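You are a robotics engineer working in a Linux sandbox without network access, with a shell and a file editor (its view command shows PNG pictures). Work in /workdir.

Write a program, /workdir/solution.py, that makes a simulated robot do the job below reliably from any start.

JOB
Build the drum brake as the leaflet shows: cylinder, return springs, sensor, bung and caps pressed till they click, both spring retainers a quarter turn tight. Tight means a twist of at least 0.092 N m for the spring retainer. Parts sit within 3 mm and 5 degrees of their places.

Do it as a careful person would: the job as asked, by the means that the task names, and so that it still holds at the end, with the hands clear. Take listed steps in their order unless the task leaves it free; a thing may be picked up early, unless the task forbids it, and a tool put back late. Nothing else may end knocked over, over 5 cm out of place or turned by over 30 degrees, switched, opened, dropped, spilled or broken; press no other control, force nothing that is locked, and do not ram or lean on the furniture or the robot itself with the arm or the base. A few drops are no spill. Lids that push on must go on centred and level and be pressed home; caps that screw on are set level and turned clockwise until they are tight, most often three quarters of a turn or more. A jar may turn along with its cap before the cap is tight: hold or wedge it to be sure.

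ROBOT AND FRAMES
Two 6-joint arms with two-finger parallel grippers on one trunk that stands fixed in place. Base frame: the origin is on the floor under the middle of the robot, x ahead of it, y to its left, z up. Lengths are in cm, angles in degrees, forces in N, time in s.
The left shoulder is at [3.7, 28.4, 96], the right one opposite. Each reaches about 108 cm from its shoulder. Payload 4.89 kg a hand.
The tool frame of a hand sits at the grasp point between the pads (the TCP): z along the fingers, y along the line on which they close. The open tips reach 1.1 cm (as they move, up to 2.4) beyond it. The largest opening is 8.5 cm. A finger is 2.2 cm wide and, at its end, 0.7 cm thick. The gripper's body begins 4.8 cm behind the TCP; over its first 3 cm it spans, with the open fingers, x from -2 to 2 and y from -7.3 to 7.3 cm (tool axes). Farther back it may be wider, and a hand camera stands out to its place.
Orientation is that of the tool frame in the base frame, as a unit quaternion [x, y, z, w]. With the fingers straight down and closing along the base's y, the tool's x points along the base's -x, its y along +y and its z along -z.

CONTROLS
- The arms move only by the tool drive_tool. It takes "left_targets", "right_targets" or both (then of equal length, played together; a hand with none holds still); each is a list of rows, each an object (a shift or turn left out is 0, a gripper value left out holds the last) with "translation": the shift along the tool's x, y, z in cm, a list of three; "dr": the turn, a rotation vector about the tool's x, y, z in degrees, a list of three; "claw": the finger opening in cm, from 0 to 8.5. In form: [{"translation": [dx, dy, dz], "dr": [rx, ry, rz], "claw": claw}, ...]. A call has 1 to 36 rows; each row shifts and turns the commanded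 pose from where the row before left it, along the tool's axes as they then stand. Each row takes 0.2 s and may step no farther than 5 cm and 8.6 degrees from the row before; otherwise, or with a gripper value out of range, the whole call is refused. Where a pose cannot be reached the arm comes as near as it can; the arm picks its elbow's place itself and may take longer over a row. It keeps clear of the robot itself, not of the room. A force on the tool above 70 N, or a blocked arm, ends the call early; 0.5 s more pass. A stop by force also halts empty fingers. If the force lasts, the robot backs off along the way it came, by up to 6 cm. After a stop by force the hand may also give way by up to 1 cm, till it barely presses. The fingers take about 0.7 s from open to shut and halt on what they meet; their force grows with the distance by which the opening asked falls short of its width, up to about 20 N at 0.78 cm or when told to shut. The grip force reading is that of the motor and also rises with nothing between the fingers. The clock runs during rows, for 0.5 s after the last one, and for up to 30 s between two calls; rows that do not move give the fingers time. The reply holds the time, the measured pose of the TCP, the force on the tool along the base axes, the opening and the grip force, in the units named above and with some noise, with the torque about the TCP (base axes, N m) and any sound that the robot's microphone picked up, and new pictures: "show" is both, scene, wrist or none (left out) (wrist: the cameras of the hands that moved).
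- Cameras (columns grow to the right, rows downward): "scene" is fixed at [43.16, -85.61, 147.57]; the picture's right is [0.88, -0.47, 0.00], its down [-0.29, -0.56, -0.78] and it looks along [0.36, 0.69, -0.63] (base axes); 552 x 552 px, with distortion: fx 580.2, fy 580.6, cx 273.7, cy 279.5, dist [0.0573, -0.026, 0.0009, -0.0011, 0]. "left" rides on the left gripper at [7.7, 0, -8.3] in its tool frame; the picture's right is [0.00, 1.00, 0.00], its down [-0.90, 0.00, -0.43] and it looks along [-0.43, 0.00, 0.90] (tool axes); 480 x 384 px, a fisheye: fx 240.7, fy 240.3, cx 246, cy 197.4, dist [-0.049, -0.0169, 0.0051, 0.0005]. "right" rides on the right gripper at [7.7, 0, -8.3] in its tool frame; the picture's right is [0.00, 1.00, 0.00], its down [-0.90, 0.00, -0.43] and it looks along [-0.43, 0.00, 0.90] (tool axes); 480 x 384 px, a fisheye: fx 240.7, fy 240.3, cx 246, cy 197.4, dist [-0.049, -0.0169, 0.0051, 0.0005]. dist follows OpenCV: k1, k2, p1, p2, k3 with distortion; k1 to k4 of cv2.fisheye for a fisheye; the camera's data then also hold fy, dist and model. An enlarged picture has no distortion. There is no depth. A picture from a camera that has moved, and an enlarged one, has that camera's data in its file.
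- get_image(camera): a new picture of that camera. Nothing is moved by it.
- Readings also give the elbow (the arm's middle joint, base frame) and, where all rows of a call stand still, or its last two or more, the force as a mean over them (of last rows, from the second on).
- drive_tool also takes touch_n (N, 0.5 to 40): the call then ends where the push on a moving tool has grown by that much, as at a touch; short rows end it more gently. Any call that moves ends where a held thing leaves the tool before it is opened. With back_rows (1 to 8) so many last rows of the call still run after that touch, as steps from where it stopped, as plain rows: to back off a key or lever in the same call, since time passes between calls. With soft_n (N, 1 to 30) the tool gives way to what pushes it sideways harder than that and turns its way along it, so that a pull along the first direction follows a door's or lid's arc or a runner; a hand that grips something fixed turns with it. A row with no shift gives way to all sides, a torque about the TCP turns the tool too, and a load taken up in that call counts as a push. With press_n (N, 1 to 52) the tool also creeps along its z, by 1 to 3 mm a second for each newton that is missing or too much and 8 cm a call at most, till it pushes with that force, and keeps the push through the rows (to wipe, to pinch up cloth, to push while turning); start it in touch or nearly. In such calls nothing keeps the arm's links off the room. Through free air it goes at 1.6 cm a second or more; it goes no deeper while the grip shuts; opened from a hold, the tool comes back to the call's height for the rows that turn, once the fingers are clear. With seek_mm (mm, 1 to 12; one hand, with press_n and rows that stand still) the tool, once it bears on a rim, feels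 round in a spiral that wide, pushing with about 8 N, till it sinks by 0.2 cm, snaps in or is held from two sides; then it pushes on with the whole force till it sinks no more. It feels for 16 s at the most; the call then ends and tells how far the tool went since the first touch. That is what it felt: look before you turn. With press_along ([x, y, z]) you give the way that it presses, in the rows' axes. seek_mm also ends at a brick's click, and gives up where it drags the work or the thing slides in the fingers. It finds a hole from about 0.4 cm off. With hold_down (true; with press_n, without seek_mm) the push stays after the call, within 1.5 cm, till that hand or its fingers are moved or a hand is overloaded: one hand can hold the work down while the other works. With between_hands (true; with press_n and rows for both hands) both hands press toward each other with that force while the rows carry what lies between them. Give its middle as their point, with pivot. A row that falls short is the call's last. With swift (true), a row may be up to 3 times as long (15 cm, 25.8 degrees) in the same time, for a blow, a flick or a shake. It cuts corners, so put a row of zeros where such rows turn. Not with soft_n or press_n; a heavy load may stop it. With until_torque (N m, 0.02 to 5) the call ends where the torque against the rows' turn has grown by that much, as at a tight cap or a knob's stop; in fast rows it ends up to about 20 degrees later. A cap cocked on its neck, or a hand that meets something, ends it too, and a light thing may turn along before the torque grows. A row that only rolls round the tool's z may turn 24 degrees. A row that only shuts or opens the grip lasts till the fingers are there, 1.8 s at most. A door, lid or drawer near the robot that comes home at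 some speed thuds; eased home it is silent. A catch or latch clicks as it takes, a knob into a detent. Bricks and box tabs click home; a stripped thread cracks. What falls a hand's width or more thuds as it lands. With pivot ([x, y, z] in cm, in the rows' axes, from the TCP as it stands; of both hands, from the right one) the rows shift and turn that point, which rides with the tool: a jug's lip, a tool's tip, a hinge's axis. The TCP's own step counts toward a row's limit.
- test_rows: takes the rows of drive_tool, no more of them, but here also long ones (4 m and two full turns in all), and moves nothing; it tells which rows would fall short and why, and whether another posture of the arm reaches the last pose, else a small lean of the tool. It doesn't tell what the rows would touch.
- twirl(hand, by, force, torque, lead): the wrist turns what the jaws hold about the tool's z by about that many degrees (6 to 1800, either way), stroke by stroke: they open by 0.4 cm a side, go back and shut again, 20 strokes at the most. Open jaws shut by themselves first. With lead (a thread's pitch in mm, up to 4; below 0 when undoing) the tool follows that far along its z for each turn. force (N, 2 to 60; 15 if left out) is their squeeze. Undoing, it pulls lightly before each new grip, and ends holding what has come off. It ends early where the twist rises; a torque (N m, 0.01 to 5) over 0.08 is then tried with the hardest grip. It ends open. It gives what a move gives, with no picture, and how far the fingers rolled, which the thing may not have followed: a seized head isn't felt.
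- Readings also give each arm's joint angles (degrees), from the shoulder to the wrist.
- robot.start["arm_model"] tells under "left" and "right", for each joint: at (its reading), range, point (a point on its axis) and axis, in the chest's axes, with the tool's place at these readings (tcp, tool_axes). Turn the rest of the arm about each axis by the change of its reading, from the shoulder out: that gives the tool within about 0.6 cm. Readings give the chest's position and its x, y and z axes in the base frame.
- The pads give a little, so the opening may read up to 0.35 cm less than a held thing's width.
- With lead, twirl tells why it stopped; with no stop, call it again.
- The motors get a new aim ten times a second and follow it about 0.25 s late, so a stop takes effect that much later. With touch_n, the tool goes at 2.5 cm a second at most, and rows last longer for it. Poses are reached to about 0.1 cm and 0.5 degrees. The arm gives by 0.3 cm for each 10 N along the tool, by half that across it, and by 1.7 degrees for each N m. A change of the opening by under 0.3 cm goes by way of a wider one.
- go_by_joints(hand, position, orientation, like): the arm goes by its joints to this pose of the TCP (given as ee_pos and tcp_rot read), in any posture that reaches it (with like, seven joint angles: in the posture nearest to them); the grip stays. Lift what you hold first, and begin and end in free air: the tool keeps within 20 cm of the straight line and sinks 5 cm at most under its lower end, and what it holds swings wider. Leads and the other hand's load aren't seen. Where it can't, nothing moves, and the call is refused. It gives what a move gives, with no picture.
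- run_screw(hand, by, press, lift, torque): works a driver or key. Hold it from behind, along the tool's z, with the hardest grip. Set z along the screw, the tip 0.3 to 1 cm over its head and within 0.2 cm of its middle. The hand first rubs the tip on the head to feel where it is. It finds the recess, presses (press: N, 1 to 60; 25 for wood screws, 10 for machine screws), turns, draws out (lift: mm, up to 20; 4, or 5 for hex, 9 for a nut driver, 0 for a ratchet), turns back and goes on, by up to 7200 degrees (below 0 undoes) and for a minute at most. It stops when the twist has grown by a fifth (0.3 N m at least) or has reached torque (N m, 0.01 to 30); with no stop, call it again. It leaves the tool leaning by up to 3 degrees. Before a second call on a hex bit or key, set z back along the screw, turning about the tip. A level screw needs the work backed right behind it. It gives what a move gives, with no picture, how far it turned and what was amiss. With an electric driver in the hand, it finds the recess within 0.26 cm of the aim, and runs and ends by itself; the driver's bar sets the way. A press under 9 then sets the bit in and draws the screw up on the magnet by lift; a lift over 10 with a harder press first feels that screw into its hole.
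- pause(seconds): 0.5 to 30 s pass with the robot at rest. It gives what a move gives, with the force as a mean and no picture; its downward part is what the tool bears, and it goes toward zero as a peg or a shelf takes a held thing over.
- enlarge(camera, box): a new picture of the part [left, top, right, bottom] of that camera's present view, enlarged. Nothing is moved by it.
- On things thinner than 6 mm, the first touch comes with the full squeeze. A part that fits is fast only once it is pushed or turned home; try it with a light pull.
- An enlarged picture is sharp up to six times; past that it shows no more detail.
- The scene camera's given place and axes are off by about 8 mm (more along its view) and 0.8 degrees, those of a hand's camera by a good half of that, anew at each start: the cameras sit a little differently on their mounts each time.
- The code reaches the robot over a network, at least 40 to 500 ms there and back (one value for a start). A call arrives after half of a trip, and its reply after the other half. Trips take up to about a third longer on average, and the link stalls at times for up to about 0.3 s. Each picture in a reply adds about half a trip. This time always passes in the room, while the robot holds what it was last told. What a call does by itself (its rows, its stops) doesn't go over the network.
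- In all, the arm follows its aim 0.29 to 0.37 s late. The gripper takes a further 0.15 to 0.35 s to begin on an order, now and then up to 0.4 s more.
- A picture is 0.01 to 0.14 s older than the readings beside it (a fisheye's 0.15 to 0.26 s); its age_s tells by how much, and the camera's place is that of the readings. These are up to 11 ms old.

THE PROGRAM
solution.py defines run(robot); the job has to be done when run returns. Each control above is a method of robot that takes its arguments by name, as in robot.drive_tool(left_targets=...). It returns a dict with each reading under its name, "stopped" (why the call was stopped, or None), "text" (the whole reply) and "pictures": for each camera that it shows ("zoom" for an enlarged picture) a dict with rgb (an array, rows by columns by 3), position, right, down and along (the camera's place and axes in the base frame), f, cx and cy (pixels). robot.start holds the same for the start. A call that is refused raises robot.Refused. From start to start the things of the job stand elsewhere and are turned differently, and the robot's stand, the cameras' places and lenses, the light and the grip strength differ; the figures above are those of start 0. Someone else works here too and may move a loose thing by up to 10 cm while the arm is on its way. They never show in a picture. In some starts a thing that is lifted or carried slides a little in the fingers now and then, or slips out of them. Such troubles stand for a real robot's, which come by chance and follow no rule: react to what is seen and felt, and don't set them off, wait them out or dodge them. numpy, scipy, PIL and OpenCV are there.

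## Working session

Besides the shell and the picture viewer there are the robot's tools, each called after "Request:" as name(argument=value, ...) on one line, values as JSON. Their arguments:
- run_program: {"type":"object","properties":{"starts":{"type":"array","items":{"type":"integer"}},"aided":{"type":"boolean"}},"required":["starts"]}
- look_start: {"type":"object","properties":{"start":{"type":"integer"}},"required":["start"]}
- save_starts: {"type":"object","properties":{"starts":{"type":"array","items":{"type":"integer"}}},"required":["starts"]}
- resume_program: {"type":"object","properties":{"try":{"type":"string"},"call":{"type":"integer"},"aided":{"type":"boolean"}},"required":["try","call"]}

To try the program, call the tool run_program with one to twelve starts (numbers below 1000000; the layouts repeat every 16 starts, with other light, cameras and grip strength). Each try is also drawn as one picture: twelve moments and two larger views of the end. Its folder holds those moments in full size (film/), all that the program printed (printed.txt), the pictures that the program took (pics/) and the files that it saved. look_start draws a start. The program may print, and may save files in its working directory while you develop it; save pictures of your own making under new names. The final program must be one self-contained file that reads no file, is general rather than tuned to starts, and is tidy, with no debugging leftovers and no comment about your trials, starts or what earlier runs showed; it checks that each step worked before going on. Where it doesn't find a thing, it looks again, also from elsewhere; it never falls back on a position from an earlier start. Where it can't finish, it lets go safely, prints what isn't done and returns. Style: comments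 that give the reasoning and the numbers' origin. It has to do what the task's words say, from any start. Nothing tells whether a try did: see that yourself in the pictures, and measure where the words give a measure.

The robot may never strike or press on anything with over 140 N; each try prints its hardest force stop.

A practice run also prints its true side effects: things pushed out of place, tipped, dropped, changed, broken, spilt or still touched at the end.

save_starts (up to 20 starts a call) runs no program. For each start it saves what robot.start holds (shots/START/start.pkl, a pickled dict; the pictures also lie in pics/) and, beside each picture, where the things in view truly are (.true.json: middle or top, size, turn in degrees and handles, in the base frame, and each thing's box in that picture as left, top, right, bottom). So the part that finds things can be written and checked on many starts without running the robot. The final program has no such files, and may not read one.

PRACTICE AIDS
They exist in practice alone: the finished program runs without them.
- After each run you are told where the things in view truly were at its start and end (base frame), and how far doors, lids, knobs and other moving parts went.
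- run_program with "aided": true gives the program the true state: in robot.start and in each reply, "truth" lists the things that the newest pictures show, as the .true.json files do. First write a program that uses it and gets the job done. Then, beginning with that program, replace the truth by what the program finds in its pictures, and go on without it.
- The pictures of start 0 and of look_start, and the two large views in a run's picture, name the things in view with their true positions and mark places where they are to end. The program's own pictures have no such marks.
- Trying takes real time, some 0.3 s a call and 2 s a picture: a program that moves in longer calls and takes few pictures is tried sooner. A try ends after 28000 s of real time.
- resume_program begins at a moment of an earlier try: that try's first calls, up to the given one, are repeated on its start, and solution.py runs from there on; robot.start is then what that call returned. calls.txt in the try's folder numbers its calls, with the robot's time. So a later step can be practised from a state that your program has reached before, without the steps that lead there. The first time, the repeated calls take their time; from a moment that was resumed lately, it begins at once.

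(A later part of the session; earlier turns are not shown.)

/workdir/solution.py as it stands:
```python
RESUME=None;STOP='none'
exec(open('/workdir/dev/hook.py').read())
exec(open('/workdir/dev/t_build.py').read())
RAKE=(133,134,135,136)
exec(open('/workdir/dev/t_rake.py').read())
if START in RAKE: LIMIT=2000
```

```bash
cd /workdir && diff -ru dev/src_045 src | grep -v '^Only' | head -900
```

```text
diff -ru dev/src_045/c_shapes.py src/c_shapes.py
--- dev/src_045/c_shapes.py	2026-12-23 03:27:35.857865468 +0000
+++ src/c_shapes.py	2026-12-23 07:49:50.076400130 +0000
@@ -111,10 +111,10 @@
 HOLD_DOWN_PROFILE = [(0.26, 0), (0.73, 0), (0.73, 0.15), (0.69, 0.15), (0.69, 2.05), (0.73, 2.05), (0.73, 2.2),
                      (0.26, 2.2)]
 RETAINER_PROFILE = [(0.25, 0), (0.976, 0), (0.976, 0.9), (0.79, 0.9), (0.69, 0.53), (0.25, 0.53)]
-CAP_PROFILE = [(0.3, 0), (0.74, 0), (0.74, 0.875), (0.63, 0.98), (0, 0.98), (0, 0.7), (0.3, 0.7)]
+CAP_PROFILE = [(0.32, 0.04), (0.4, 0), (0.74, 0), (0.74, 0.875), (0.63, 0.98), (0, 0.98), (0, 0.56), (0.32, 0.56)]
 
 PLATE, TRAYS = plate_body(), trays_body()
-STRUT_ROD, STAR_WHEEL = Body([rod((-5.4, 0, 0), (5.4, 0, 0), 0.49)]), Body([rod((-3.8, 0, 0), (-3.4, 0, 0), 0.97)])
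+STRUT_ROD, STAR_WHEEL = Body([rod(-5.4 * X, 5.4 * X, 0.49)]), Body([rod(-3.8 * X, -3.4 * X, 0.97)])
 BRAKE_TOP = Body([rod(5.4 * Z, 5.45 * Z, PLATE_RADIUS)])
 # The leaflet's stand, from the middle of its lower edge: a tent 42 cm wide whose face leans back by
 # 30 degrees. The body is a centimetre larger, as its printed frame may be taken for its edge.
diff -ru dev/src_045/d_vision.py src/d_vision.py
--- dev/src_045/d_vision.py	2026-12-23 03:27:35.857353477 +0000
+++ src/d_vision.py	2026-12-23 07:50:56.845558687 +0000
@@ -215,10 +215,20 @@
         return pose.turned(from_rotvec(np.degrees(step[3:])), centre).shifted(step[:3])
 
 
+# Some parts fit almost as well end for end. For each: what marks one end (star wheel, mouth, recess), what may hide that, and the turn.
+MARKS = {STRUT: (STAR_WHEEL, STRUT_ROD, Pose(R=turn(Z, 180))),
+         CAP: (Body([rod(0.08 * Z, 0.09 * Z, 0.31)]), Body([rod(0.15 * Z, 0.98 * Z, 0.74)]), Pose(0.98 * Z, turn(X, 180))),
+         RETAINER: (Body([rod(0.89 * Z, 0.9 * Z, 0.79)]), Body([rod(0 * Z, 0.84 * Z, 0.976)]), Pose(0.9 * Z, turn(X, 180)))}
+
+
 def right_way_round(kind, pose, views):
-    """A strut fits almost as well end for end, so its thin star wheel is looked for by itself at both ends."""
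-    def wheel(at):
-        return Fit(STAR_WHEEL, at, views, (0.15,), [(STRUT_ROD, at)], (at, np.eye(3), (0.02,) * 3 + (0.2,) * 3)).score
+    """The pose, or that of the part end for end if its mark, looked for by itself, is at the other end."""
+    if kind not in MARKS:
+        return pose
+    mark, screen, reverse = MARKS[kind]
+
+    def evidence(at):  # a mark scores over 0.5 where it is, and under 0.3 where it is not
+        fit = Fit(mark, at, views, (0.15,), [(screen, at)], (at, np.eye(3), (0.05,) * 3 + (0.2,) * 3))
+        return fit.seen * (fit.score - 0.4)
 
-    other = pose @ Pose(R=turn(Z, 180))
-    return other if kind is STRUT and wheel(other) > wheel(pose) + 0.1 else pose
+    return pose @ reverse if evidence(pose @ reverse) > evidence(pose) + 0.06 else pose
diff -ru dev/src_045/e_arm.py src/e_arm.py
--- dev/src_045/e_arm.py	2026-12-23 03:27:35.857119497 +0000
+++ src/e_arm.py	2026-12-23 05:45:00.677067428 +0000
@@ -87,6 +87,7 @@
         self.base = np.array([6, 42 * self.side, 96])
         self.home = Pose([58, PARKED * self.side, 104], DOWN)
         self.other = self.cast = None
+        self.outmost = np.inf  # how far to its own side the wrist may go
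         self.part = self.hold = self.width = None  # what the hand holds, its pose in the tool's frame, its width there
         self.read(robot.start)
         self.lens = robot.start['pictures'][name]
@@ -149,7 +150,8 @@
         """A cost for working near the arm's limits; infinite beyond them, or with the wrist too close to something."""
         (stretch, roll), joints = self.posture(tool), self.joints(tool)
         across = np.maximum((-self.side * joints[..., 1]).max(-1), -self.side * tool.p[..., 1])
-        possible = self.reaches(tool) & self.reaches(tool.shifted(4 * Z)) & (relief.gap(joints, 7) > 8) & (across < PARKED - 24)
+        possible = (self.reaches(tool) & self.reaches(tool.shifted(4 * Z)) & (relief.gap(joints, 7) > 8)
+                    & (across < PARKED - 24) & ((self.side * joints[..., 1]).max(-1) < self.outmost))
         cost = 0.2 * np.maximum(stretch - 78, 0) + 0.5 * (roll / ROLL) ** 4 + 0.04 * np.maximum(across - 10, 0)
         return np.where(possible, cost, np.inf)
 
@@ -163,10 +165,8 @@
 
     def headroom(self, tool, relief):
         """How far the hand and its load could sink, with a wide berth round everything."""
-        points = [self.hand.corners, hand_at(WIDE_OPEN).corners, self.hand.rest]
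-        if self.part:
-            points.append(self.hold(thinned(self.part.body.skin, 300)))
-        return np.minimum(relief.gap(tool(np.vstack(points)), 2), relief.gap(self.joints(tool), 7) - 7)
+        more = self.hold(thinned(self.part.body.skin, 300)) if self.part else hand_at(WIDE_OPEN).corners  # it may open on its way
+        return np.minimum(relief.gap(tool(np.vstack([self.hand.corners, self.hand.rest, more])), 2), relief.gap(self.joints(tool), 7) - 7)
 
     def drive(self, poses, claw=None, rest=0, **options):
         """Go through these poses, a row each, and stand still for some more."""
@@ -224,23 +224,34 @@
                 return
             self.move(goal)
 
-    def route(self, goal, relief):
-        """Poses that lead to the goal, no higher than needed and without passing the last joint's stop."""
-        first, last = self.posture(self.pose)[1], self.posture(goal)[1]
-        swivel = np.hypot(last - first, angle(self.pose.z, goal.z)) + 0.7 * norm(goal.p - self.pose.p)
-        share = np.linspace(0, 1, int(max(norm(goal.p - self.pose.p) / 3.5, swivel / 7.8)) + 2)[:, None]
-        path = self.rolled(self.pose.p + share * (goal.p - self.pose.p),
+    def curve(self, goal, relief, bow):
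+        """Poses that lead to the goal, no higher than needed and without passing the last joint's stop.
+
+        They swing out to one side by the share bow of the distance.
+        """
+        first, last, chord = self.posture(self.pose)[1], self.posture(goal)[1], goal.p - self.pose.p
+        length = norm(chord) * np.hypot(1, 2.2 * bow)
+        swivel = np.hypot(last - first, angle(self.pose.z, goal.z)) + 0.7 * length
+        share = np.linspace(0, 1, int(max(length / (1.8 if self.part else 3.5), swivel / 7.8)) + 2)[:, None]
+        path = self.rolled(self.pose.p + share * chord + bow * np.sin(np.pi * share) * np.cross(Z, chord),
                            unit(self.pose.z + share * (goal.z - self.pose.z)), first + share[:, 0] * (last - first))
         if self.part:  # a load is carried low, so that it does not fall far if it slips
             path.p[:, 2] = min(self.pose.p[2], goal.p[2])
-        needed = ndimage.maximum_filter1d(path.p[:, 2] - self.headroom(path, relief) + 1.5, 3)
-        heights = np.maximum(path.p[:, 2], needed)
-        path.p[:, 2] = np.minimum(np.maximum.accumulate(heights), np.maximum.accumulate(heights[::-1])[::-1])
-        for _ in range(2):  # up there the arm reaches less far
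-            beyond = np.maximum(self.posture(path)[0] - REACH, 0)
+        for _ in range(4):
+            needed = ndimage.maximum_filter1d(path.p[:, 2] - self.headroom(path, relief) + 1.5, 3)
+            heights = np.maximum(path.p[:, 2], needed)
+            path.p[:, 2] = np.minimum(np.maximum.accumulate(heights), np.maximum.accumulate(heights[::-1])[::-1])
+            beyond = np.maximum(self.posture(path)[0] - REACH, 0)  # up there the arm reaches less far
             path.p -= beyond[:, None] * unit((path.p - self.base) * (1, 1, 0))
+            if beyond.max() < 0.2:
+                break
         return path
 
+    def route(self, goal, relief):
+        """The straight way; but a part that may roll some 3 cm for each cm of fall keeps low, and back from the bench's edge."""
+        bows = (0, 0.2, -0.2, 0.4, -0.4) if self.part and self.part.kind.round else [0]
+        return min((self.curve(goal, relief, bow) for bow in bows), key=lambda path: np.exp(path.p @ (3 * Z - X) / 7).sum())
+
     def hindered(self, goal, relief, other_tool=None):
         """Whether the other arm is in the way to the goal."""
         here, between, there = (self.room(tool, other_tool).min() for tool in (self.pose, self.route(goal, relief), goal))
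diff -ru dev/src_045/h_bench.py src/h_bench.py
--- dev/src_045/h_bench.py	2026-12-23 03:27:35.857720407 +0000
+++ src/h_bench.py	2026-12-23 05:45:26.542737278 +0000
@@ -45,6 +45,17 @@
         if add and (add.pose(add.body.skin)[:, 2] > self.skyline.height(add.pose(add.body.skin), 0) + 0.5).any():
             self.skyline = self.skyline.plus([(add.body, add.pose)])
 
+    def berth(self, kind):
+        """What the hands keep above while they carry such a part.
+
+        A long one may swing down unnoticed. A round one only clears the brake as it stands, and the
+        loose parts wherever someone may have put them; 1.2 cm of their height are within a route's margin.
+        """
+        if not kind.round or len(self.parts) + 1 < sum(len(one.seats) for one in KINDS):
+            return self.skyline
+        tallest = max([1.2] + [np.ptp(part.pose(part.body.skin)[:, 2]) for part in self.parts if not part.seated])
+        return Relief(np.maximum(self.relief.maps[0], self.floor.maps[0] + round(100 * (tallest - 1.2))))
+
     def things(self):
         return [(part.body, part.pose) for part in self.parts]
 
@@ -54,6 +65,9 @@
     def loose(self, kind):
         return [part for part in self.parts if part.kind is kind and not part.seated]
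 
+    def from_edge(self, points):
+        return (points[..., 0] - self.brake.p[0] - BENCH_FRONT).min(-1)
+
     def off_limits(self, points, eye):
         """Which points are beyond the bench's edges, or behind the leaflet as seen from the eye."""
         x, y, _ = np.moveaxis(self.brake.inv(points), -1, 0)
@@ -69,8 +83,9 @@
         """The pose moved along the line of sight until the part lies level on what is under it; and leaning, if it may."""
         body = kind.body
         sight = pose(body.centre) - eye
-        if (norm((pose(body.core[:100]) - self.brake.p)[:, :2]) < PLATE_RADIUS).mean() < 0.85:
-            relief = self.floor  # it may reach in under the plate
+        raised = pose.shifted(sight * max((self.brake.p - pose(body.centre))[2], 0) / sight[2])
+        if (norm((raised(body.core[:100]) - self.brake.p)[:, :2]) < PLATE_RADIUS).mean() < 0.85:
+            relief = self.floor  # it is seen past the rim, and may lie under the plate
         for _ in range(2):
             support = np.median(relief.height(pose(body.core[:200]), 0))
             pose = pose.shifted(sight * (support - pose(body.skin)[:, 2].min()) / sight[2])
@@ -95,7 +110,7 @@
         overlap = sum((other.distance(at.inv(fit.pose(body.core[:200])), 0.0) < -0.05).mean() for other, at in things)
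         overlap += any(norm(fit.pose(body.centre) - self.brake((*at, TRAY + 0.3))) < 0.6 for at in SOCKETS)  # they look like caps
         tint = max(view.tint_match(kind, fit.pose) for view in views)
-        score = ((0.7 * fit.score + 0.3 * fit.weakest) * (0.6 + 0.4 * tint) * min(1, 0.5 + fit.seen)
+        score = ((0.7 * fit.score + 0.3 * fit.weakest) * (0.6 + 0.4 * tint) * min(1, 0.5 + fit.seen, 3 * fit.seen)
                  - 0.3 * max(abs(gap) - 0.15, 0) - overlap)
         return Part(kind, fit.pose, min(score - kind.oddness(fit.pose), cap))
 
diff -ru dev/src_045/i_plans.py src/i_plans.py
--- dev/src_045/i_plans.py	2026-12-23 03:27:35.858060298 +0000
+++ src/i_plans.py	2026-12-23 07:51:49.642255620 +0000
@@ -4,6 +4,7 @@
 
 SLACK = 0.5   # the least by which the jaws open wider than the part
 AWAY = 12     # from so far back a hand goes straight along its fingers to get close to the other
+RUN_UP = 7    # and from so far back to get a finger under the plate
 CHANGE = 5.0  # the cost of setting a part down or handing it over; a hand that leans by 35 degrees costs 1
 
 
@@ -160,6 +161,30 @@
                 if not askew or space.gap(gripped(self.kind.body.skin), 0.2) > -0.25:
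                     yield self.arms[arm], tools[i], widths[i % len(widths)], gripped
 
+    def rakings(self, part):
+        """(arm, tool pose, level stroke) that push a part into the open, the shortest first.
+
+        The lower finger of the open hand does it, with its side; leaning by 60 degrees, it gets 2.5 cm under the plate.
+        """
+        bench, hand, space = self.bench, hand_at(WIDE_OPEN), self.bench.hollows()
+        points, strokes = part.pose(thinned(part.body.skin, 100)) + 0.3 * Z, []
+        for way in bearing(np.arange(0, 360, 10)):
+            moved = points + np.outer(range(1, 15), way)[:, None]
+            good = np.cumprod(space.gap(moved, 0) > 0) & (bench.relief.gap(moved, 0.8) > 0) & (bench.from_edge(moved) > 5)
+            strokes += [(good.argmax() + 2) * way] * int(good.any())
+        for stroke, tilt, side, up in itertools.product(sorted(strokes, key=norm), (35, 47, 55, 60), (1, -1), (1, -1)):
+            way = unit(stroke)
+            inward = side * np.cross(Z, way)
+            axes = frame(up * Z, sight_line(heading(inward), 90 - tilt))
+            tip = part.middle + (((points - part.middle) @ way).min() - PAD_HALF - 0.3) * way + 0.15 * inward
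+            tool = Pose(np.r_[tip[:2], points[:, 2].min() - 0.1] - axes @ (0, -up * (WIDE_OPEN / 2 + 0.7), tip_reach(WIDE_OPEN)), axes)
+            run_up = stacked([tool.advanced(-back) for back in range(RUN_UP + 1)])
+            path = stacked([run_up, run_up.shifted(stroke), *(tool.shifted(way * step) for step in np.arange(1, norm(stroke)))])
+            for arm in self.arms:
+                if (np.isfinite(arm.strain(path, bench.relief)).all() and space.gaps(path, hand.fingers, 0.1).min() > 0.05
+                        and space.gaps(path, hand.rest, 0.8).min() > 0.05):
+                    yield arm, tool, stroke
+
     def pushes(self):
         """(arm, tool pose) with the shut fingertips on top of the seated part, the best first."""
         azimuth, elevation, spin = lattice(range(0, 360, 30), (89, 75, 62), range(0, 360, 30)).T
@@ -191,13 +216,13 @@
         x, y, z, yaw = lattice(np.arange(-56, 57, 2), np.arange(BENCH_FRONT + 5, 14, 2), [BENCH], np.arange(0, 360, 30)).T
         places = Pose(bench.brake(np.c_[x, y, z]), frame(bearing(yaw), Z))
         footprint = lying(thinned(self.kind.body.skin, 60))
-        free = np.flatnonzero(bench.relief.gaps(places, footprint, 1.5) > -0.1)
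-        places, y = places[free], y[free]
-        edge = (places(footprint)[..., 0] - bench.brake.p[0] - BENCH_FRONT).min(1)
+        places = places[bench.relief.gaps(places, footprint, 1.5) > -0.1]
+        edge = bench.from_edge(places(footprint))
         costs = (self.efforts(places @ tool, width)[self.arms.index(arm)]
                  + self.efforts(places @ (lying @ self.kind.turns[again] @ grasps.tools[grasp]), grasps.widths[grasp])[taker]
-                 + norm(places.p - bench.brake.p) / 30 + (bench.relief.gaps(places, footprint, 3.5) < -0.1)
-                 + np.where(edge > 2, 8 / np.maximum(edge, 2), np.inf))
+                 + (norm(places.p - bench.brake.p) + norm(places.p - arm.pose.p)) / 60
+                 + (bench.relief.gaps(places, footprint, 3.5) < -0.1)
+                 + np.where(edge > 2, (20 if self.kind.round else 8) / np.maximum(edge, 2), np.inf))
         yield from (places[i] @ tool for i in cheapest(costs)[0])
 
     def meetings(self, giver, costs):
diff -ru dev/src_045/j_eyes.py src/j_eyes.py
--- dev/src_045/j_eyes.py	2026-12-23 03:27:35.858172528 +0000
+++ src/j_eyes.py	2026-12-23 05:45:00.678126368 +0000
@@ -14,6 +14,7 @@
         brake = locate_plate(arms)
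         views, middles = self.sweep(brake, 0, Relief.level(brake.p[2] + 6))
         for arm, own in zip(arms, np.split(np.array(views), 2)):
+            arm.outmost = arm.side * brake.p[1] + BENCH_HALF + 12  # farther out stand the things of the next bench
             arm.cast = np.median([chroma(view.rgb[::9, ::9]) for view in own], (0, 1, 2))
             for view in own:
                 view.cast = arm.cast
@@ -38,8 +39,9 @@
         """(arm, tool pose) with a free view of the part from another side than before, the best first."""
         middle, bench = part.middle, self.bench
         rays = part.pose(thinned(part.body.skin, 40))[:, None] - SIGHTS[:, None, None] * np.arange(0.5, 25, 0.5)[:, None]
-        poor = (6 * (bench.relief.gap(rays, 0) < -0.1).mean(1) + abs(angle(SIGHTS, -Z) - 36) / 15
-                + 3 * part.kind.bar * abs(SIGHTS @ part.pose.R[:, 0]))
+        under_plate = (rays[..., 2] < bench.brake.p[2] - 0.6) & (norm((rays - bench.brake.p)[..., :2]) < PLATE_RADIUS + 0.2)
+        hidden = ((rays[..., 2] < bench.relief.height(rays, 0) - 0.1) & ~under_plate).any(2).mean(1)
+        poor = 6 * hidden + abs(angle(SIGHTS, -Z) - 36) / 15 + 3 * part.kind.bar * abs(SIGHTS @ part.pose.R[:, 0])
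         for view in earlier:
             poor += np.maximum(60 - angle(SIGHTS, middle - view.eye.p), 0) / 8
         sight, spin = lattice(range(len(SIGHTS)), range(0, 360, 30)).T
@@ -56,10 +58,10 @@
             if arm.headroom(tools[j], bench.skyline) > 1.5:
                 yield arm, tools[j]
 
-    def views_of(self, part, around):
-        """Two views of where this part is thought to be, and of so many cm around it."""
+    def views_of(self, part, around, count=2):
+        """Views of where this part is thought to be, and of so many cm around it."""
         views, radius = [], part.body.radius + around
-        while len(views) < 2:
+        while len(views) < count:
             arm, tool = first(self.viewpoints(part, radius, views), 'there is no place from which to see it')
             if norm((arm.other.pose.p - part.middle)[:2]) < radius + 18:
                 arm.other.park(self.bench.skyline)
@@ -80,8 +82,14 @@
             part.score = min(part.score, SURE - 0.03)
         return part
 
+    def peer(self, kind, offset):
+        """Leads from low views under the plate's rim, on all sides but the leaflet's."""
+        places = self.bench.brake.p + BENCH * Z + 10.5 * bearing(np.arange(60, 301, 40) + offset)
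+        views = [view for place in places for view in self.views_of(Part(HOLD_DOWN, Pose(place), 0), 4.5, count=1)]
+        return self.bench.identify([kind], views, places + Z, (4.5, 4.5))
+
     def searches(self, kind, last):
-        """Lists of leads: where it was last, round about there, and from ever new sweeps over the whole bench."""
+        """Lists of leads: where it was last, round about there, from ever new sweeps over the whole bench and under the plate."""
         bench = self.bench
         if last:
             last.pose = last.pose.shifted(-max(bench.relief.gap(last.pose(last.body.skin), 0) - 0.2, 0) * Z)
@@ -94,9 +102,10 @@
             yield bench.identify([kind], views * 3, np.repeat(middles, 2, 0), (13, 13))
         else:
             yield bench.identify([kind], *self.swept, SWEEP_SPAN)
-        for slant in (-10 * X, 9 * Y, -9 * Y, -16 * X):
+        for slant, offset in ((-10 * X, 0), (9 * Y, 20), (-9 * Y, -10), (-16 * X, 10)):
             self.swept = self.sweep(bench.brake, slant, bench.skyline)
             yield bench.identify([kind], *self.swept, SWEEP_SPAN, tries=30)
+            yield self.peer(kind, offset)
 
     def find(self, kind, last=None):
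         """Find a loose part of this kind that is not yet known; last is where it was lost sight of."""
@@ -115,7 +124,7 @@
                             return part
             # The longer nothing better turns up, the likelier it is that a doubtful find was right.
             part = max(seen, key=SCORE, default=None)
-            if part and part.score > SURE - 0.04 * searched:
+            if part and part.score > SURE - 0.015 * searched:
                 bench.update(add=part)
                 return part
         raise Missing(f'no {kind.name} was found')
diff -ru dev/src_045/k_work.py src/k_work.py
--- dev/src_045/k_work.py	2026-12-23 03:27:35.858215168 +0000
+++ src/k_work.py	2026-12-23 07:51:49.642504060 +0000
@@ -171,16 +171,28 @@
                     least, best = brushing + length + sum(close), length * way
         return best
 
+    def rake(self, part, arm, tool, stroke):
+        """Push a part along the bench with one finger."""
+        arm.travel(tool.advanced(-RUN_UP), self.bench.skyline, claw=WIDE_OPEN)
+        if not arm.move(tool, pace=0.5, touch_n=5)['stopped']:
+            arm.move(tool.shifted(stroke), pace=0.3, touch_n=5)
+            part.pose = part.pose.shifted(arm.pose.p - tool.p)
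+            self.bench.missed.clear()
+        log('  rake', arm.name, tool.z, stroke, arm.pose.p - tool.p, arm.force)  # DEBUG
+        arm.move(arm.pose.advanced(-RUN_UP), pace=0.8)
+
     def pick(self, part, plan):
         """Take the part up; the arm that holds it."""
         bench, kind = self.bench, part.kind
         self.last = part
         bench.update(remove=part)
         bench.missed.append(part.middle)
-        arm, tool, width, gripped = first(
-            (choice for choice in plan.pick_ups(part.pose)
-             if all(np.greater(choice[1].gap(old), (0.6, 20)).any() for old in self.tried) and self.access(*choice[1:3], part)),
-            'no hand can get at it')
+        for arm, tool, width, gripped in plan.pick_ups(part.pose):
+            if all(np.greater(tool.gap(old), (0.6, 20)).any() for old in self.tried) and self.access(tool, width, part):
+                break
+        else:
+            self.rake(part, *first(plan.rakings(part), 'no hand can get at it'))
+            raise Trouble('it had to be pushed into the open')
         self.tried.append(tool)
         opening, way = self.access(tool, width, part)
         arm.travel(tool.shifted(-4 * way), bench.skyline, claw=opening, rest=2)
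@@ -213,8 +225,8 @@
         if shown(arm, aslant) < 0.4 * shown(arm, 70 * arm.side):
             aslant = 70 * arm.side
         # low over the middle of the plate, whose rim keeps in what slips out there
-        station = Pose(self.bench.brake((-4 * arm.side, 0, 10)), turn(Z, -aslant) @ frame(arm.side * X, -Z))
-        arm.travel(arm.within_reach(station.shifted(max(2 - arm.headroom(station, skyline), 0) * Z)), skyline)
+        station = Pose(self.bench.brake((-4 * arm.side, 1.5 * part.kind.round, 10)), turn(Z, -aslant) @ frame(arm.side * X, -Z))
+        arm.travel(arm.within_reach(station.shifted(max(2 - arm.headroom(station, skyline), 0) * Z)), self.bench.berth(part.kind))
         post = other.aimed(part.middle, max(18, 2.9 * part.body.radius), sight_line(90 * arm.side, 32), 90 - 90 * arm.side, 0)
         post = post.shifted(max(1.5 - other.headroom(post, skyline), 0) * Z)
         while other.room(post) < 4:
@@ -250,7 +262,7 @@
 
     def set_down(self, arm, tool):
         part = arm.part
-        arm.travel(tool.shifted(2 * Z), self.bench.skyline)
+        arm.travel(tool.shifted(2 * Z), self.bench.berth(part.kind))
         arm.move(tool.shifted(-0.05 * Z), pace=0.2, touch_n=3)
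         self.release(arm)
         return self.eyes.find(part.kind, part)
@@ -288,7 +300,7 @@
         """Whether the part went into its seat and was let go there; if not, it is still held."""
         part = arm.part
         start = goal.shifted((part.kind.depth + 0.35) * seat.z)
-        arm.travel(start.shifted(3 * Z), self.bench.skyline, rest=1)
+        arm.travel(start.shifted(3 * Z), self.bench.berth(part.kind), rest=1)
         now = seen_from_wrist(arm, arm.look(outline(part.body, part.pose, 1.0)))
         log('  slid', abs(now[0] - seen[0]).max(), seen[1], now[1])  # DEBUG
         if abs(now[0] - seen[0]).max() > 0.08 + 0.01 * part.body.radius or now[1] < 0.6 * seen[1]:
@@ -370,9 +382,11 @@
         known = [] if self.last else self.bench.loose(kind)
         arm = self.pick(min(known, key=lambda part: norm(part.middle - seat.p), default=None)
                         or self.eyes.find(kind, self.last), plan)
-        for _ in range(8):
-            seen = self.inspect(arm)
-            step, where = plan.next_step(arm, arm.width)
+        for _ in range(6):
+            step, where = plan.next_step(arm, arm.width) if kind.round else (None, None)
+            if step != 'set down':  # for that, it is known well enough how a round part lies in the fingers
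+                seen = self.inspect(arm)
+                step, where = plan.next_step(arm, arm.width)
             log('  step', step)  # DEBUG
             if step == 'hand over':
                 arm = self.hand_over(arm, *where)
```

```bash
cd /workdir && rm -rf dev/src_049 && cp -r src dev/src_049 && ./build && grep -n "log(\|DEBUG\|truth\|open(" solution.py; sed -n 1,420p solution.py
```

```text
2412 lines; longest 138
789:    return -np.diff(np.log(rgb + np.float32(10)))
798:    image = cv2.GaussianBlur(np.log(rgb.astype(np.float32) + 30), (0, 0), blur)
1241:    grey = np.log(view.sample(view.rgb, points).mean(2, dtype=np.float32) + 30)
"""Builds the drum brake of the leaflet with two arms and their hand cameras.

Lengths are in cm, angles in degrees, forces in N. Shapes and seats were measured in enlarged
pictures of the parts; where anything lies is found anew at every start, by fitting these
shapes to the edges in the pictures.
"""
import contextlib
import functools
import itertools
import operator
import re

import cv2
import numpy as np
from scipy import ndimage
from scipy.optimize import least_squares, linprog
from scipy.spatial.distance import cdist
from scipy.spatial.transform import Rotation

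X, Y, Z = np.eye(3)


class Trouble(Exception):
    """A step did not work out; the message says what was seen or felt."""


class Missing(Exception):
    """A part is nowhere to be seen, from wherever one looks."""


def first(choices, otherwise):
    for choice in choices:
        return choice
    raise Trouble(otherwise)


# ---------------------------------------------------------------------------- geometry

def norm(v):
    return np.linalg.norm(v, axis=-1)


def dot(a, b):
    return (a * b).sum(-1)


def unit(v):
    v = np.asarray(v, float)
    return v / np.maximum(norm(v), 1e-12)[..., None]


def turn(axis, degrees):
    return cv2.Rodrigues(unit(axis) * np.radians(degrees))[0]


def rotvec(R):
    return Rotation.from_matrix(R).as_rotvec(degrees=True)


def from_rotvec(v):
    return turn(v, norm(v))


def angle(a, b):
    return np.degrees(np.arccos(np.clip(dot(unit(a), unit(b)), -1, 1)))


def heading(v):
    return np.degrees(np.arctan2(v[..., 1], v[..., 0]))


def bearing(degrees):
    """Level unit vectors with these headings."""
    a = np.radians(degrees)
    return np.stack([np.cos(a), np.sin(a), np.zeros_like(a)], -1)


def swing(a, b):
    """The least rotation that takes direction a to direction b."""
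    axis = np.cross(a, b)
    if norm(axis) < 1e-9:
        axis = np.cross(a, X if abs(unit(a)[0]) < 0.9 else Y)
    return turn(axis, angle(a, b))


def frame(y, z):
    """Right-handed axes with this z, and y as near to the given one as can be."""
    x = unit(np.cross(y, z))
    return np.stack(np.broadcast_arrays(x, np.cross(unit(z), x), unit(z)), -1)


def cheapest(costs):
    """The indices of the finite costs, one array for each axis, the lowest cost first."""
    return np.unravel_index(np.argsort(costs, None, kind='stable')[:np.isfinite(costs).sum()], np.shape(costs))


class Pose:
    """A rigid motion, or a stack of them: call it on points, chain it with @."""

    def __init__(self, p=(0, 0, 0), R=np.eye(3)):
        self.p, self.R = np.array(p, float), np.array(R, float)

    def __call__(self, points):
        points = np.asarray(points)
        return points @ self.R.swapaxes(-1, -2) + (self.p[..., None, :] if points.ndim > 1 else self.p)

    def __matmul__(self, other):
        return Pose(self(other.p), self.R @ other.R)

    def __getitem__(self, index):
        return Pose(self.p[index], self.R[index])

    def batches(self):
        """A long stack, a few poses at a time, to spare the memory."""
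        return (self[i:i + 100] for i in range(0, len(self.p), 100))

    @property
    def z(self):
        return self.R[..., 2]

    @property
    def inv(self):
        back = self.R.swapaxes(-1, -2)
        return Pose(-dot(back, self.p[..., None, :]), back)

    def shifted(self, by):
        return Pose(self.p + by, self.R)

    def advanced(self, length):
        return self.shifted(length * self.z)

    def turned(self, R, about):
        return Pose(R @ (self.p - about) + about, R @ self.R)

    def toward(self, other, share):
        return Pose(self.p + share * (other.p - self.p),
                    self.R @ from_rotvec(share * rotvec(self.R.T @ other.R)))

    def gap(self, other):
        """Distance and angle to another pose."""
        return norm(other.p - self.p), norm(rotvec(self.R.T @ other.R))


def stacked(poses):
    """One flat stack out of poses, or of stacks of them."""
    return Pose(np.vstack([pose.p for pose in poses]), np.vstack([pose.R.reshape(-1, 3, 3) for pose in poses]))


# ---------------------------------------------------------------------------- solids

FAR = 1.2    # distances to a solid are known up to here; no clearance that is asked for is larger
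CELL = 0.02  # raster of the distance maps


def stations(a, b, step):
    """Evenly spread points on the line from a to b, about a step apart."""
    n = max(1, round(norm(b - a) / step))
    return a + (np.arange(n)[:, None] + 0.5) / n * (b - a)


def edge_rows(points, tangent, normal_a, normal_b):
    """Edge samples as rows of place, direction and the normals of the two faces that meet."""
    return np.stack(np.broadcast_arrays(points, tangent, normal_a, normal_b), -2).reshape(-1, 4, 3)


class Outline:
    """Signed distance to closed loops in a plane; a loop inside another is a hole."""

    def __init__(self, loops):
        self.low = np.vstack(loops).min(0) - FAR
        size = np.ceil((np.vstack(loops).max(0) + FAR - self.low) / CELL).astype(int) + 2
        mask = np.zeros(size[::-1], np.uint8)
        cv2.fillPoly(mask, [np.round((loop - self.low) / CELL).astype(np.int32) for loop in loops], 1)
        inside, outside = (cv2.distanceTransform(m, cv2.DIST_L2, 5) for m in (mask, 1 - mask))
        # hundredths of a cm fit a byte
        self.map = np.clip((outside - inside + mask) * CELL * 100, -120, 120).astype(np.int8)

    def __call__(self, u, v):
        rows, columns = self.map.shape
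        i = np.clip((v - self.low[1]) / CELL + 0.5, 0, rows - 1).astype(int)
        j = np.clip((u - self.low[0]) / CELL + 0.5, 0, columns - 1).astype(int)
        return self.map[i, j] / 100


class Turned:
    """A solid of revolution; its profile of (radius, height) runs out, up and back in."""

    def __init__(self, profile, at=(0, 0, 0), axis=Z):
        self.profile = np.array(profile, float)
        self.pose = Pose(at, swing(Z, axis))
        r, z = self.profile.T
        self.low, self.high = np.array([-r.max(), -r.max(), z.min()]), np.array([r.max(), r.max(), z.max()])

    def outline(self):
        r, z = self.profile.T
        return Outline([np.c_[np.where(r > 0, r, -FAR), z]])  # the axis is no surface

    def distance(self, p):
        return self.outline(np.hypot(p[:, 0], p[:, 1]), p[:, 2])

    def edges(self, step):
        corners, following = self.profile, np.roll(self.profile, -1, 0)
        runs = unit(following - corners)
        normals = np.c_[runs[:, 1], -runs[:, 0]]

        def spun(rz, degrees):
            return rz[..., :1] * bearing(degrees) + rz[..., 1:] * Z

        for i, (a, b) in enumerate(zip(corners, following)):
            if a[0] > 0:
                around = np.linspace(0, 360, max(6, round(2 * np.pi * a[0] / step)), endpoint=False)
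                yield edge_rows(spun(a, around), bearing(around + 90),
                                spun(normals[i - 1], around), spun(normals[i], around))
            if max(a[0], b[0]) > 0 and abs(runs[i, 1]) > 0.05:
                half = min(15.0, 4 / np.sqrt(max(a[0], b[0])))  # facets within 0.03 mm of round
                around = np.arange(0, 360, 2 * half)
                yield edge_rows(spun(stations(a, b, step)[:, None], around), spun(runs[i], around),
                                spun(normals[i], around - half), spun(normals[i], around + half))


class Slab:
    """A flat solid: an anticlockwise outline with round holes (x, y, radius), between two heights."""

    def __init__(self, loop, bottom, top, holes=(), pose=Pose()):
        self.loops = [np.array(loop, float)] + [arc((x, y), r, 360, 0)[:-1] for x, y, r in holes]
        self.pose = pose
        self.low, self.high = np.r_[self.loops[0].min(0), bottom], np.r_[self.loops[0].max(0), top]

    def outline(self):
        return Outline(self.loops)

    def distance(self, p):
        across = self.outline(p[:, 0], p[:, 1])
        along = np.maximum(self.low[2] - p[:, 2], p[:, 2] - self.high[2])
        return np.where((across > 0) & (along > 0), np.hypot(across, along), np.maximum(across, along))

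    def edges(self, step):
        bottom, top = self.low[2] * Z, self.high[2] * Z
        for loop in self.loops:
            corners = np.c_[loop, np.zeros(len(loop))]
            following = np.roll(corners, -1, 0)
            runs = unit(following - corners)
            normals = np.cross(runs, Z)
            for i, (a, b) in enumerate(zip(corners, following)):
                yield edge_rows(stations(a, b, step) + bottom, runs[i], normals[i], -Z)
                yield edge_rows(stations(a, b, step) + top, runs[i], normals[i], Z)
                yield edge_rows(stations(a + bottom, a + top, step), Z, normals[i - 1], normals[i])


class Box(Slab):
    """A block given by its three spans."""

    def __init__(self, xs, ys, zs, pose=Pose()):
        (x0, x1), (y0, y1) = sorted(xs), sorted(ys)
        super().__init__([(x0, y0), (x1, y0), (x1, y1), (x0, y1)], *sorted(zs), pose=pose)

    def distance(self, p):
        out = np.maximum(self.low - p, p - self.high)
        return norm(np.maximum(out, 0)) + np.minimum(out.max(1), 0)


def arc(centre, radius, first, last):
    step = min(22.0, 10 / np.sqrt(radius))
    degrees = np.linspace(first, last, int(abs(last - first) / step) + 2)
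    return centre + radius * bearing(degrees)[:, :2]


def strip(path, half):
    """Outline of a bar with round ends along a path."""
    def one_side(points):
        runs = unit(np.diff(points, axis=0))
        right = np.c_[runs[:, 1], -runs[:, 0]]
        bends = [p + half * (a + b) / (1 + a @ b) for p, a, b in zip(points[1:], right, right[1:])]
        return bends + list(arc(points[-1], half, heading(right[-1]), heading(right[-1]) + 180))

    path = np.array(path, float)
    return one_side(path) + one_side(path[::-1])


def rod(a, b, radius):
    length = norm(np.subtract(b, a))
    return Turned([(0, 0), (radius, 0), (radius, length), (0, length)], a, np.subtract(b, a))


def peg(x, y, bottom, top, radius):
    """An upright pin with a blunt point."""
    return Turned([(0, bottom), (radius, bottom), (radius, top - 0.25), (0.4 * radius, top), (0, top)], (x, y, 0))


def ring(x, y, bottom, top, inner, outer):
    return Turned([(inner, bottom), (outer, bottom), (outer, top), (inner, top)], (x, y, 0))


def band(inner, outer, first, last):
    """Outline of a piece of a ring."""
    return np.vstack([arc((0, 0), outer, first, last), arc((0, 0), inner, last, first)])


def lattice(*axes):
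    return np.stack(np.meshgrid(*axes, indexing='ij'), -1).reshape(-1, len(axes))


def surface(solids, step):
    """Points all over the faces of these solids, at most a step apart."""
    found = []
    for solid in solids:
        xs, ys, zs = (np.linspace(a, b, int((b - a) / step) + 2) for a, b in zip(solid.low, solid.high))
        for z in zs:
            layer = lattice(xs, ys, [z])
            depth = -solid.distance(layer)
            found.append(solid.pose(layer[(depth > -0.03) & (depth < 0.09)]).astype(np.float32))
    return np.vstack(found)


class Body:
    """A rigid union of solids."""

    def __init__(self, solids, step=0.1):
        self.solids, self.step = solids, step
        corners = np.array([s.pose(list(itertools.product(*zip(s.low, s.high)))) for s in solids])
        self.lows, self.highs = corners.min(1), corners.max(1)
        self.low, self.high = self.lows.min(0), self.highs.max(0)
        self.centre = (self.low + self.high) / 2

    def distance(self, points, reach=FAR):
        """Signed distance of points, cut off at reach."""
        flat = points.reshape(-1, 3)
        result = np.full(len(flat), reach)
        if len(flat):
            columns = np.ascontiguousarray(flat.T)
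            close = ((self.lows - reach < columns.max(1)) & (self.highs + reach > columns.min(1))).all(1)
            for i in np.flatnonzero(close):
                near = np.flatnonzero(((columns > self.lows[i, :, None] - reach)
                                       & (columns < self.highs[i, :, None] + reach)).all(0))
                solid = self.solids[i]
                local = (flat[near] - solid.pose.p) @ solid.pose.R
                result[near] = np.minimum(result[near], solid.distance(local))
        return result.reshape(points.shape[:-1])

    def edges(self):
        rows = []
        for solid in self.solids:
            local = np.vstack(list(solid.edges(self.step))) @ solid.pose.R.T
            local[:, 0] += solid.pose.p
            rows.append(local)
        rows = np.vstack(rows)
        return rows[self.distance(rows[:, 0], 0.0) > -0.03].astype(np.float32)

    def skin(self):
        """Points all over the edges and the round faces, about 2 mm apart."""
        points = self.edges[:, 0].astype(float)
        return points[np.unique(np.round(points / max(0.2, self.step)), axis=0, return_index=True)[1]]

    def shell(self):
        return surface(self.solids, 0.1)

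    def core(self):
        """Points spread evenly through the inside."""
        points = np.random.default_rng(0).uniform(self.low, self.high, (40000, 3))
        return points[self.distance(points, 0.0) < -0.03][:4000]

    def radius(self):
        return norm(self.skin - self.centre).max()

    def hides(self, points, eye, length):
        """Which points this body covers, as seen from eye; the steps are finer than any sheet is thick."""
        steps = np.r_[0.06, 0.14, np.arange(0.25, length, 0.17)]
        rays = points[:, None] + steps[:, None] * unit(eye - points)[:, None]
        return self.distance(rays, 0.0).min(1) < -0.01

    def visible_edges(self, eye, most):
        """Places, directions and weights of the edges seen from eye; creases show less than outlines."""
        place, direction, a, b = self.edges.transpose(1, 0, 2)
        sight = eye - place
        front_a, front_b = (np.einsum('ij,ij->i', n, sight) > 0 for n in (a, b))
        bend = 1 - np.einsum('ij,ij->i', a, b)
        weight = np.where(front_a != front_b, 1.0, front_a * (bend > 0.2) * np.clip(bend, 0.3, 0.7))
        keep = thinned(np.flatnonzero(weight), 2 * most)
        lifted = place[keep] + 0.03 * unit(a[keep] + b[keep])
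        keep = thinned(keep[~self.hides(lifted, eye, min(2 * self.radius, 7))], most)
        return place[keep].astype(float), direction[keep].astype(float), weight[keep]

    @functools.lru_cache(maxsize=None)
    def sketch(self, way):
        """Places and directions of a fixed number of edge points, as seen from far off this way."""
        place, direction, weight = self.visible_edges(self.centre + 40 * unit(way), 250)
        total = np.cumsum(weight * norm(np.cross(direction, unit(way))))
        pick = np.searchsorted(total, (np.arange(60) + 0.5) / 60 * total[-1])
        return np.array([place[pick], direction[pick]])


def thinned(items, most):
    """At most so many of the items; golden-ratio steps keep clear of any period in their order."""
    return items[(np.arange(len(items)) * 0.618034) % 1 * len(items) < most]


# ---------------------------------------------------------------------------- the brake

# The brake's frame is that of the leaflet's top view: its origin is in the middle of the backing
# plate's face, x points to the blue shoe and y to the cylinder. Places on the shoes are those of
# the blue one; the silver one is its mirror image.
SLOT, BOSS, BUNG_HOLE, CABLE_POST = (0, 8.8), (-4.6, -1.4), (0, -4.2), (3.6, -4.6)
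HOLD_PIN, STRUT_PIN, PIVOT_PIN = (9.2, -0.8), (7.2, 3.0), (8.4, 4.8)
RED_HOLE, GREEN_HOLE = (6.1, 5.6), (5.2, -6.6)
PLATE_RADIUS, HUB_TOP = 12.5, 0.15
PADS, WEB = 0.3, 2.27    # heights of the pads that bear the shoes, and of a seated shoe's web
BENCH, TRAY = -3.0, -2.0  # the plate stands on a pedestal
BENCH_FRONT, BENCH_HALF = -22.5, 65
SOCKETS = (-32.7, -7), (41.3, 11.2)  # on the trays, for the sensor and the bung


def mirrored(place, side):
    return side * place[0], place[1]
```

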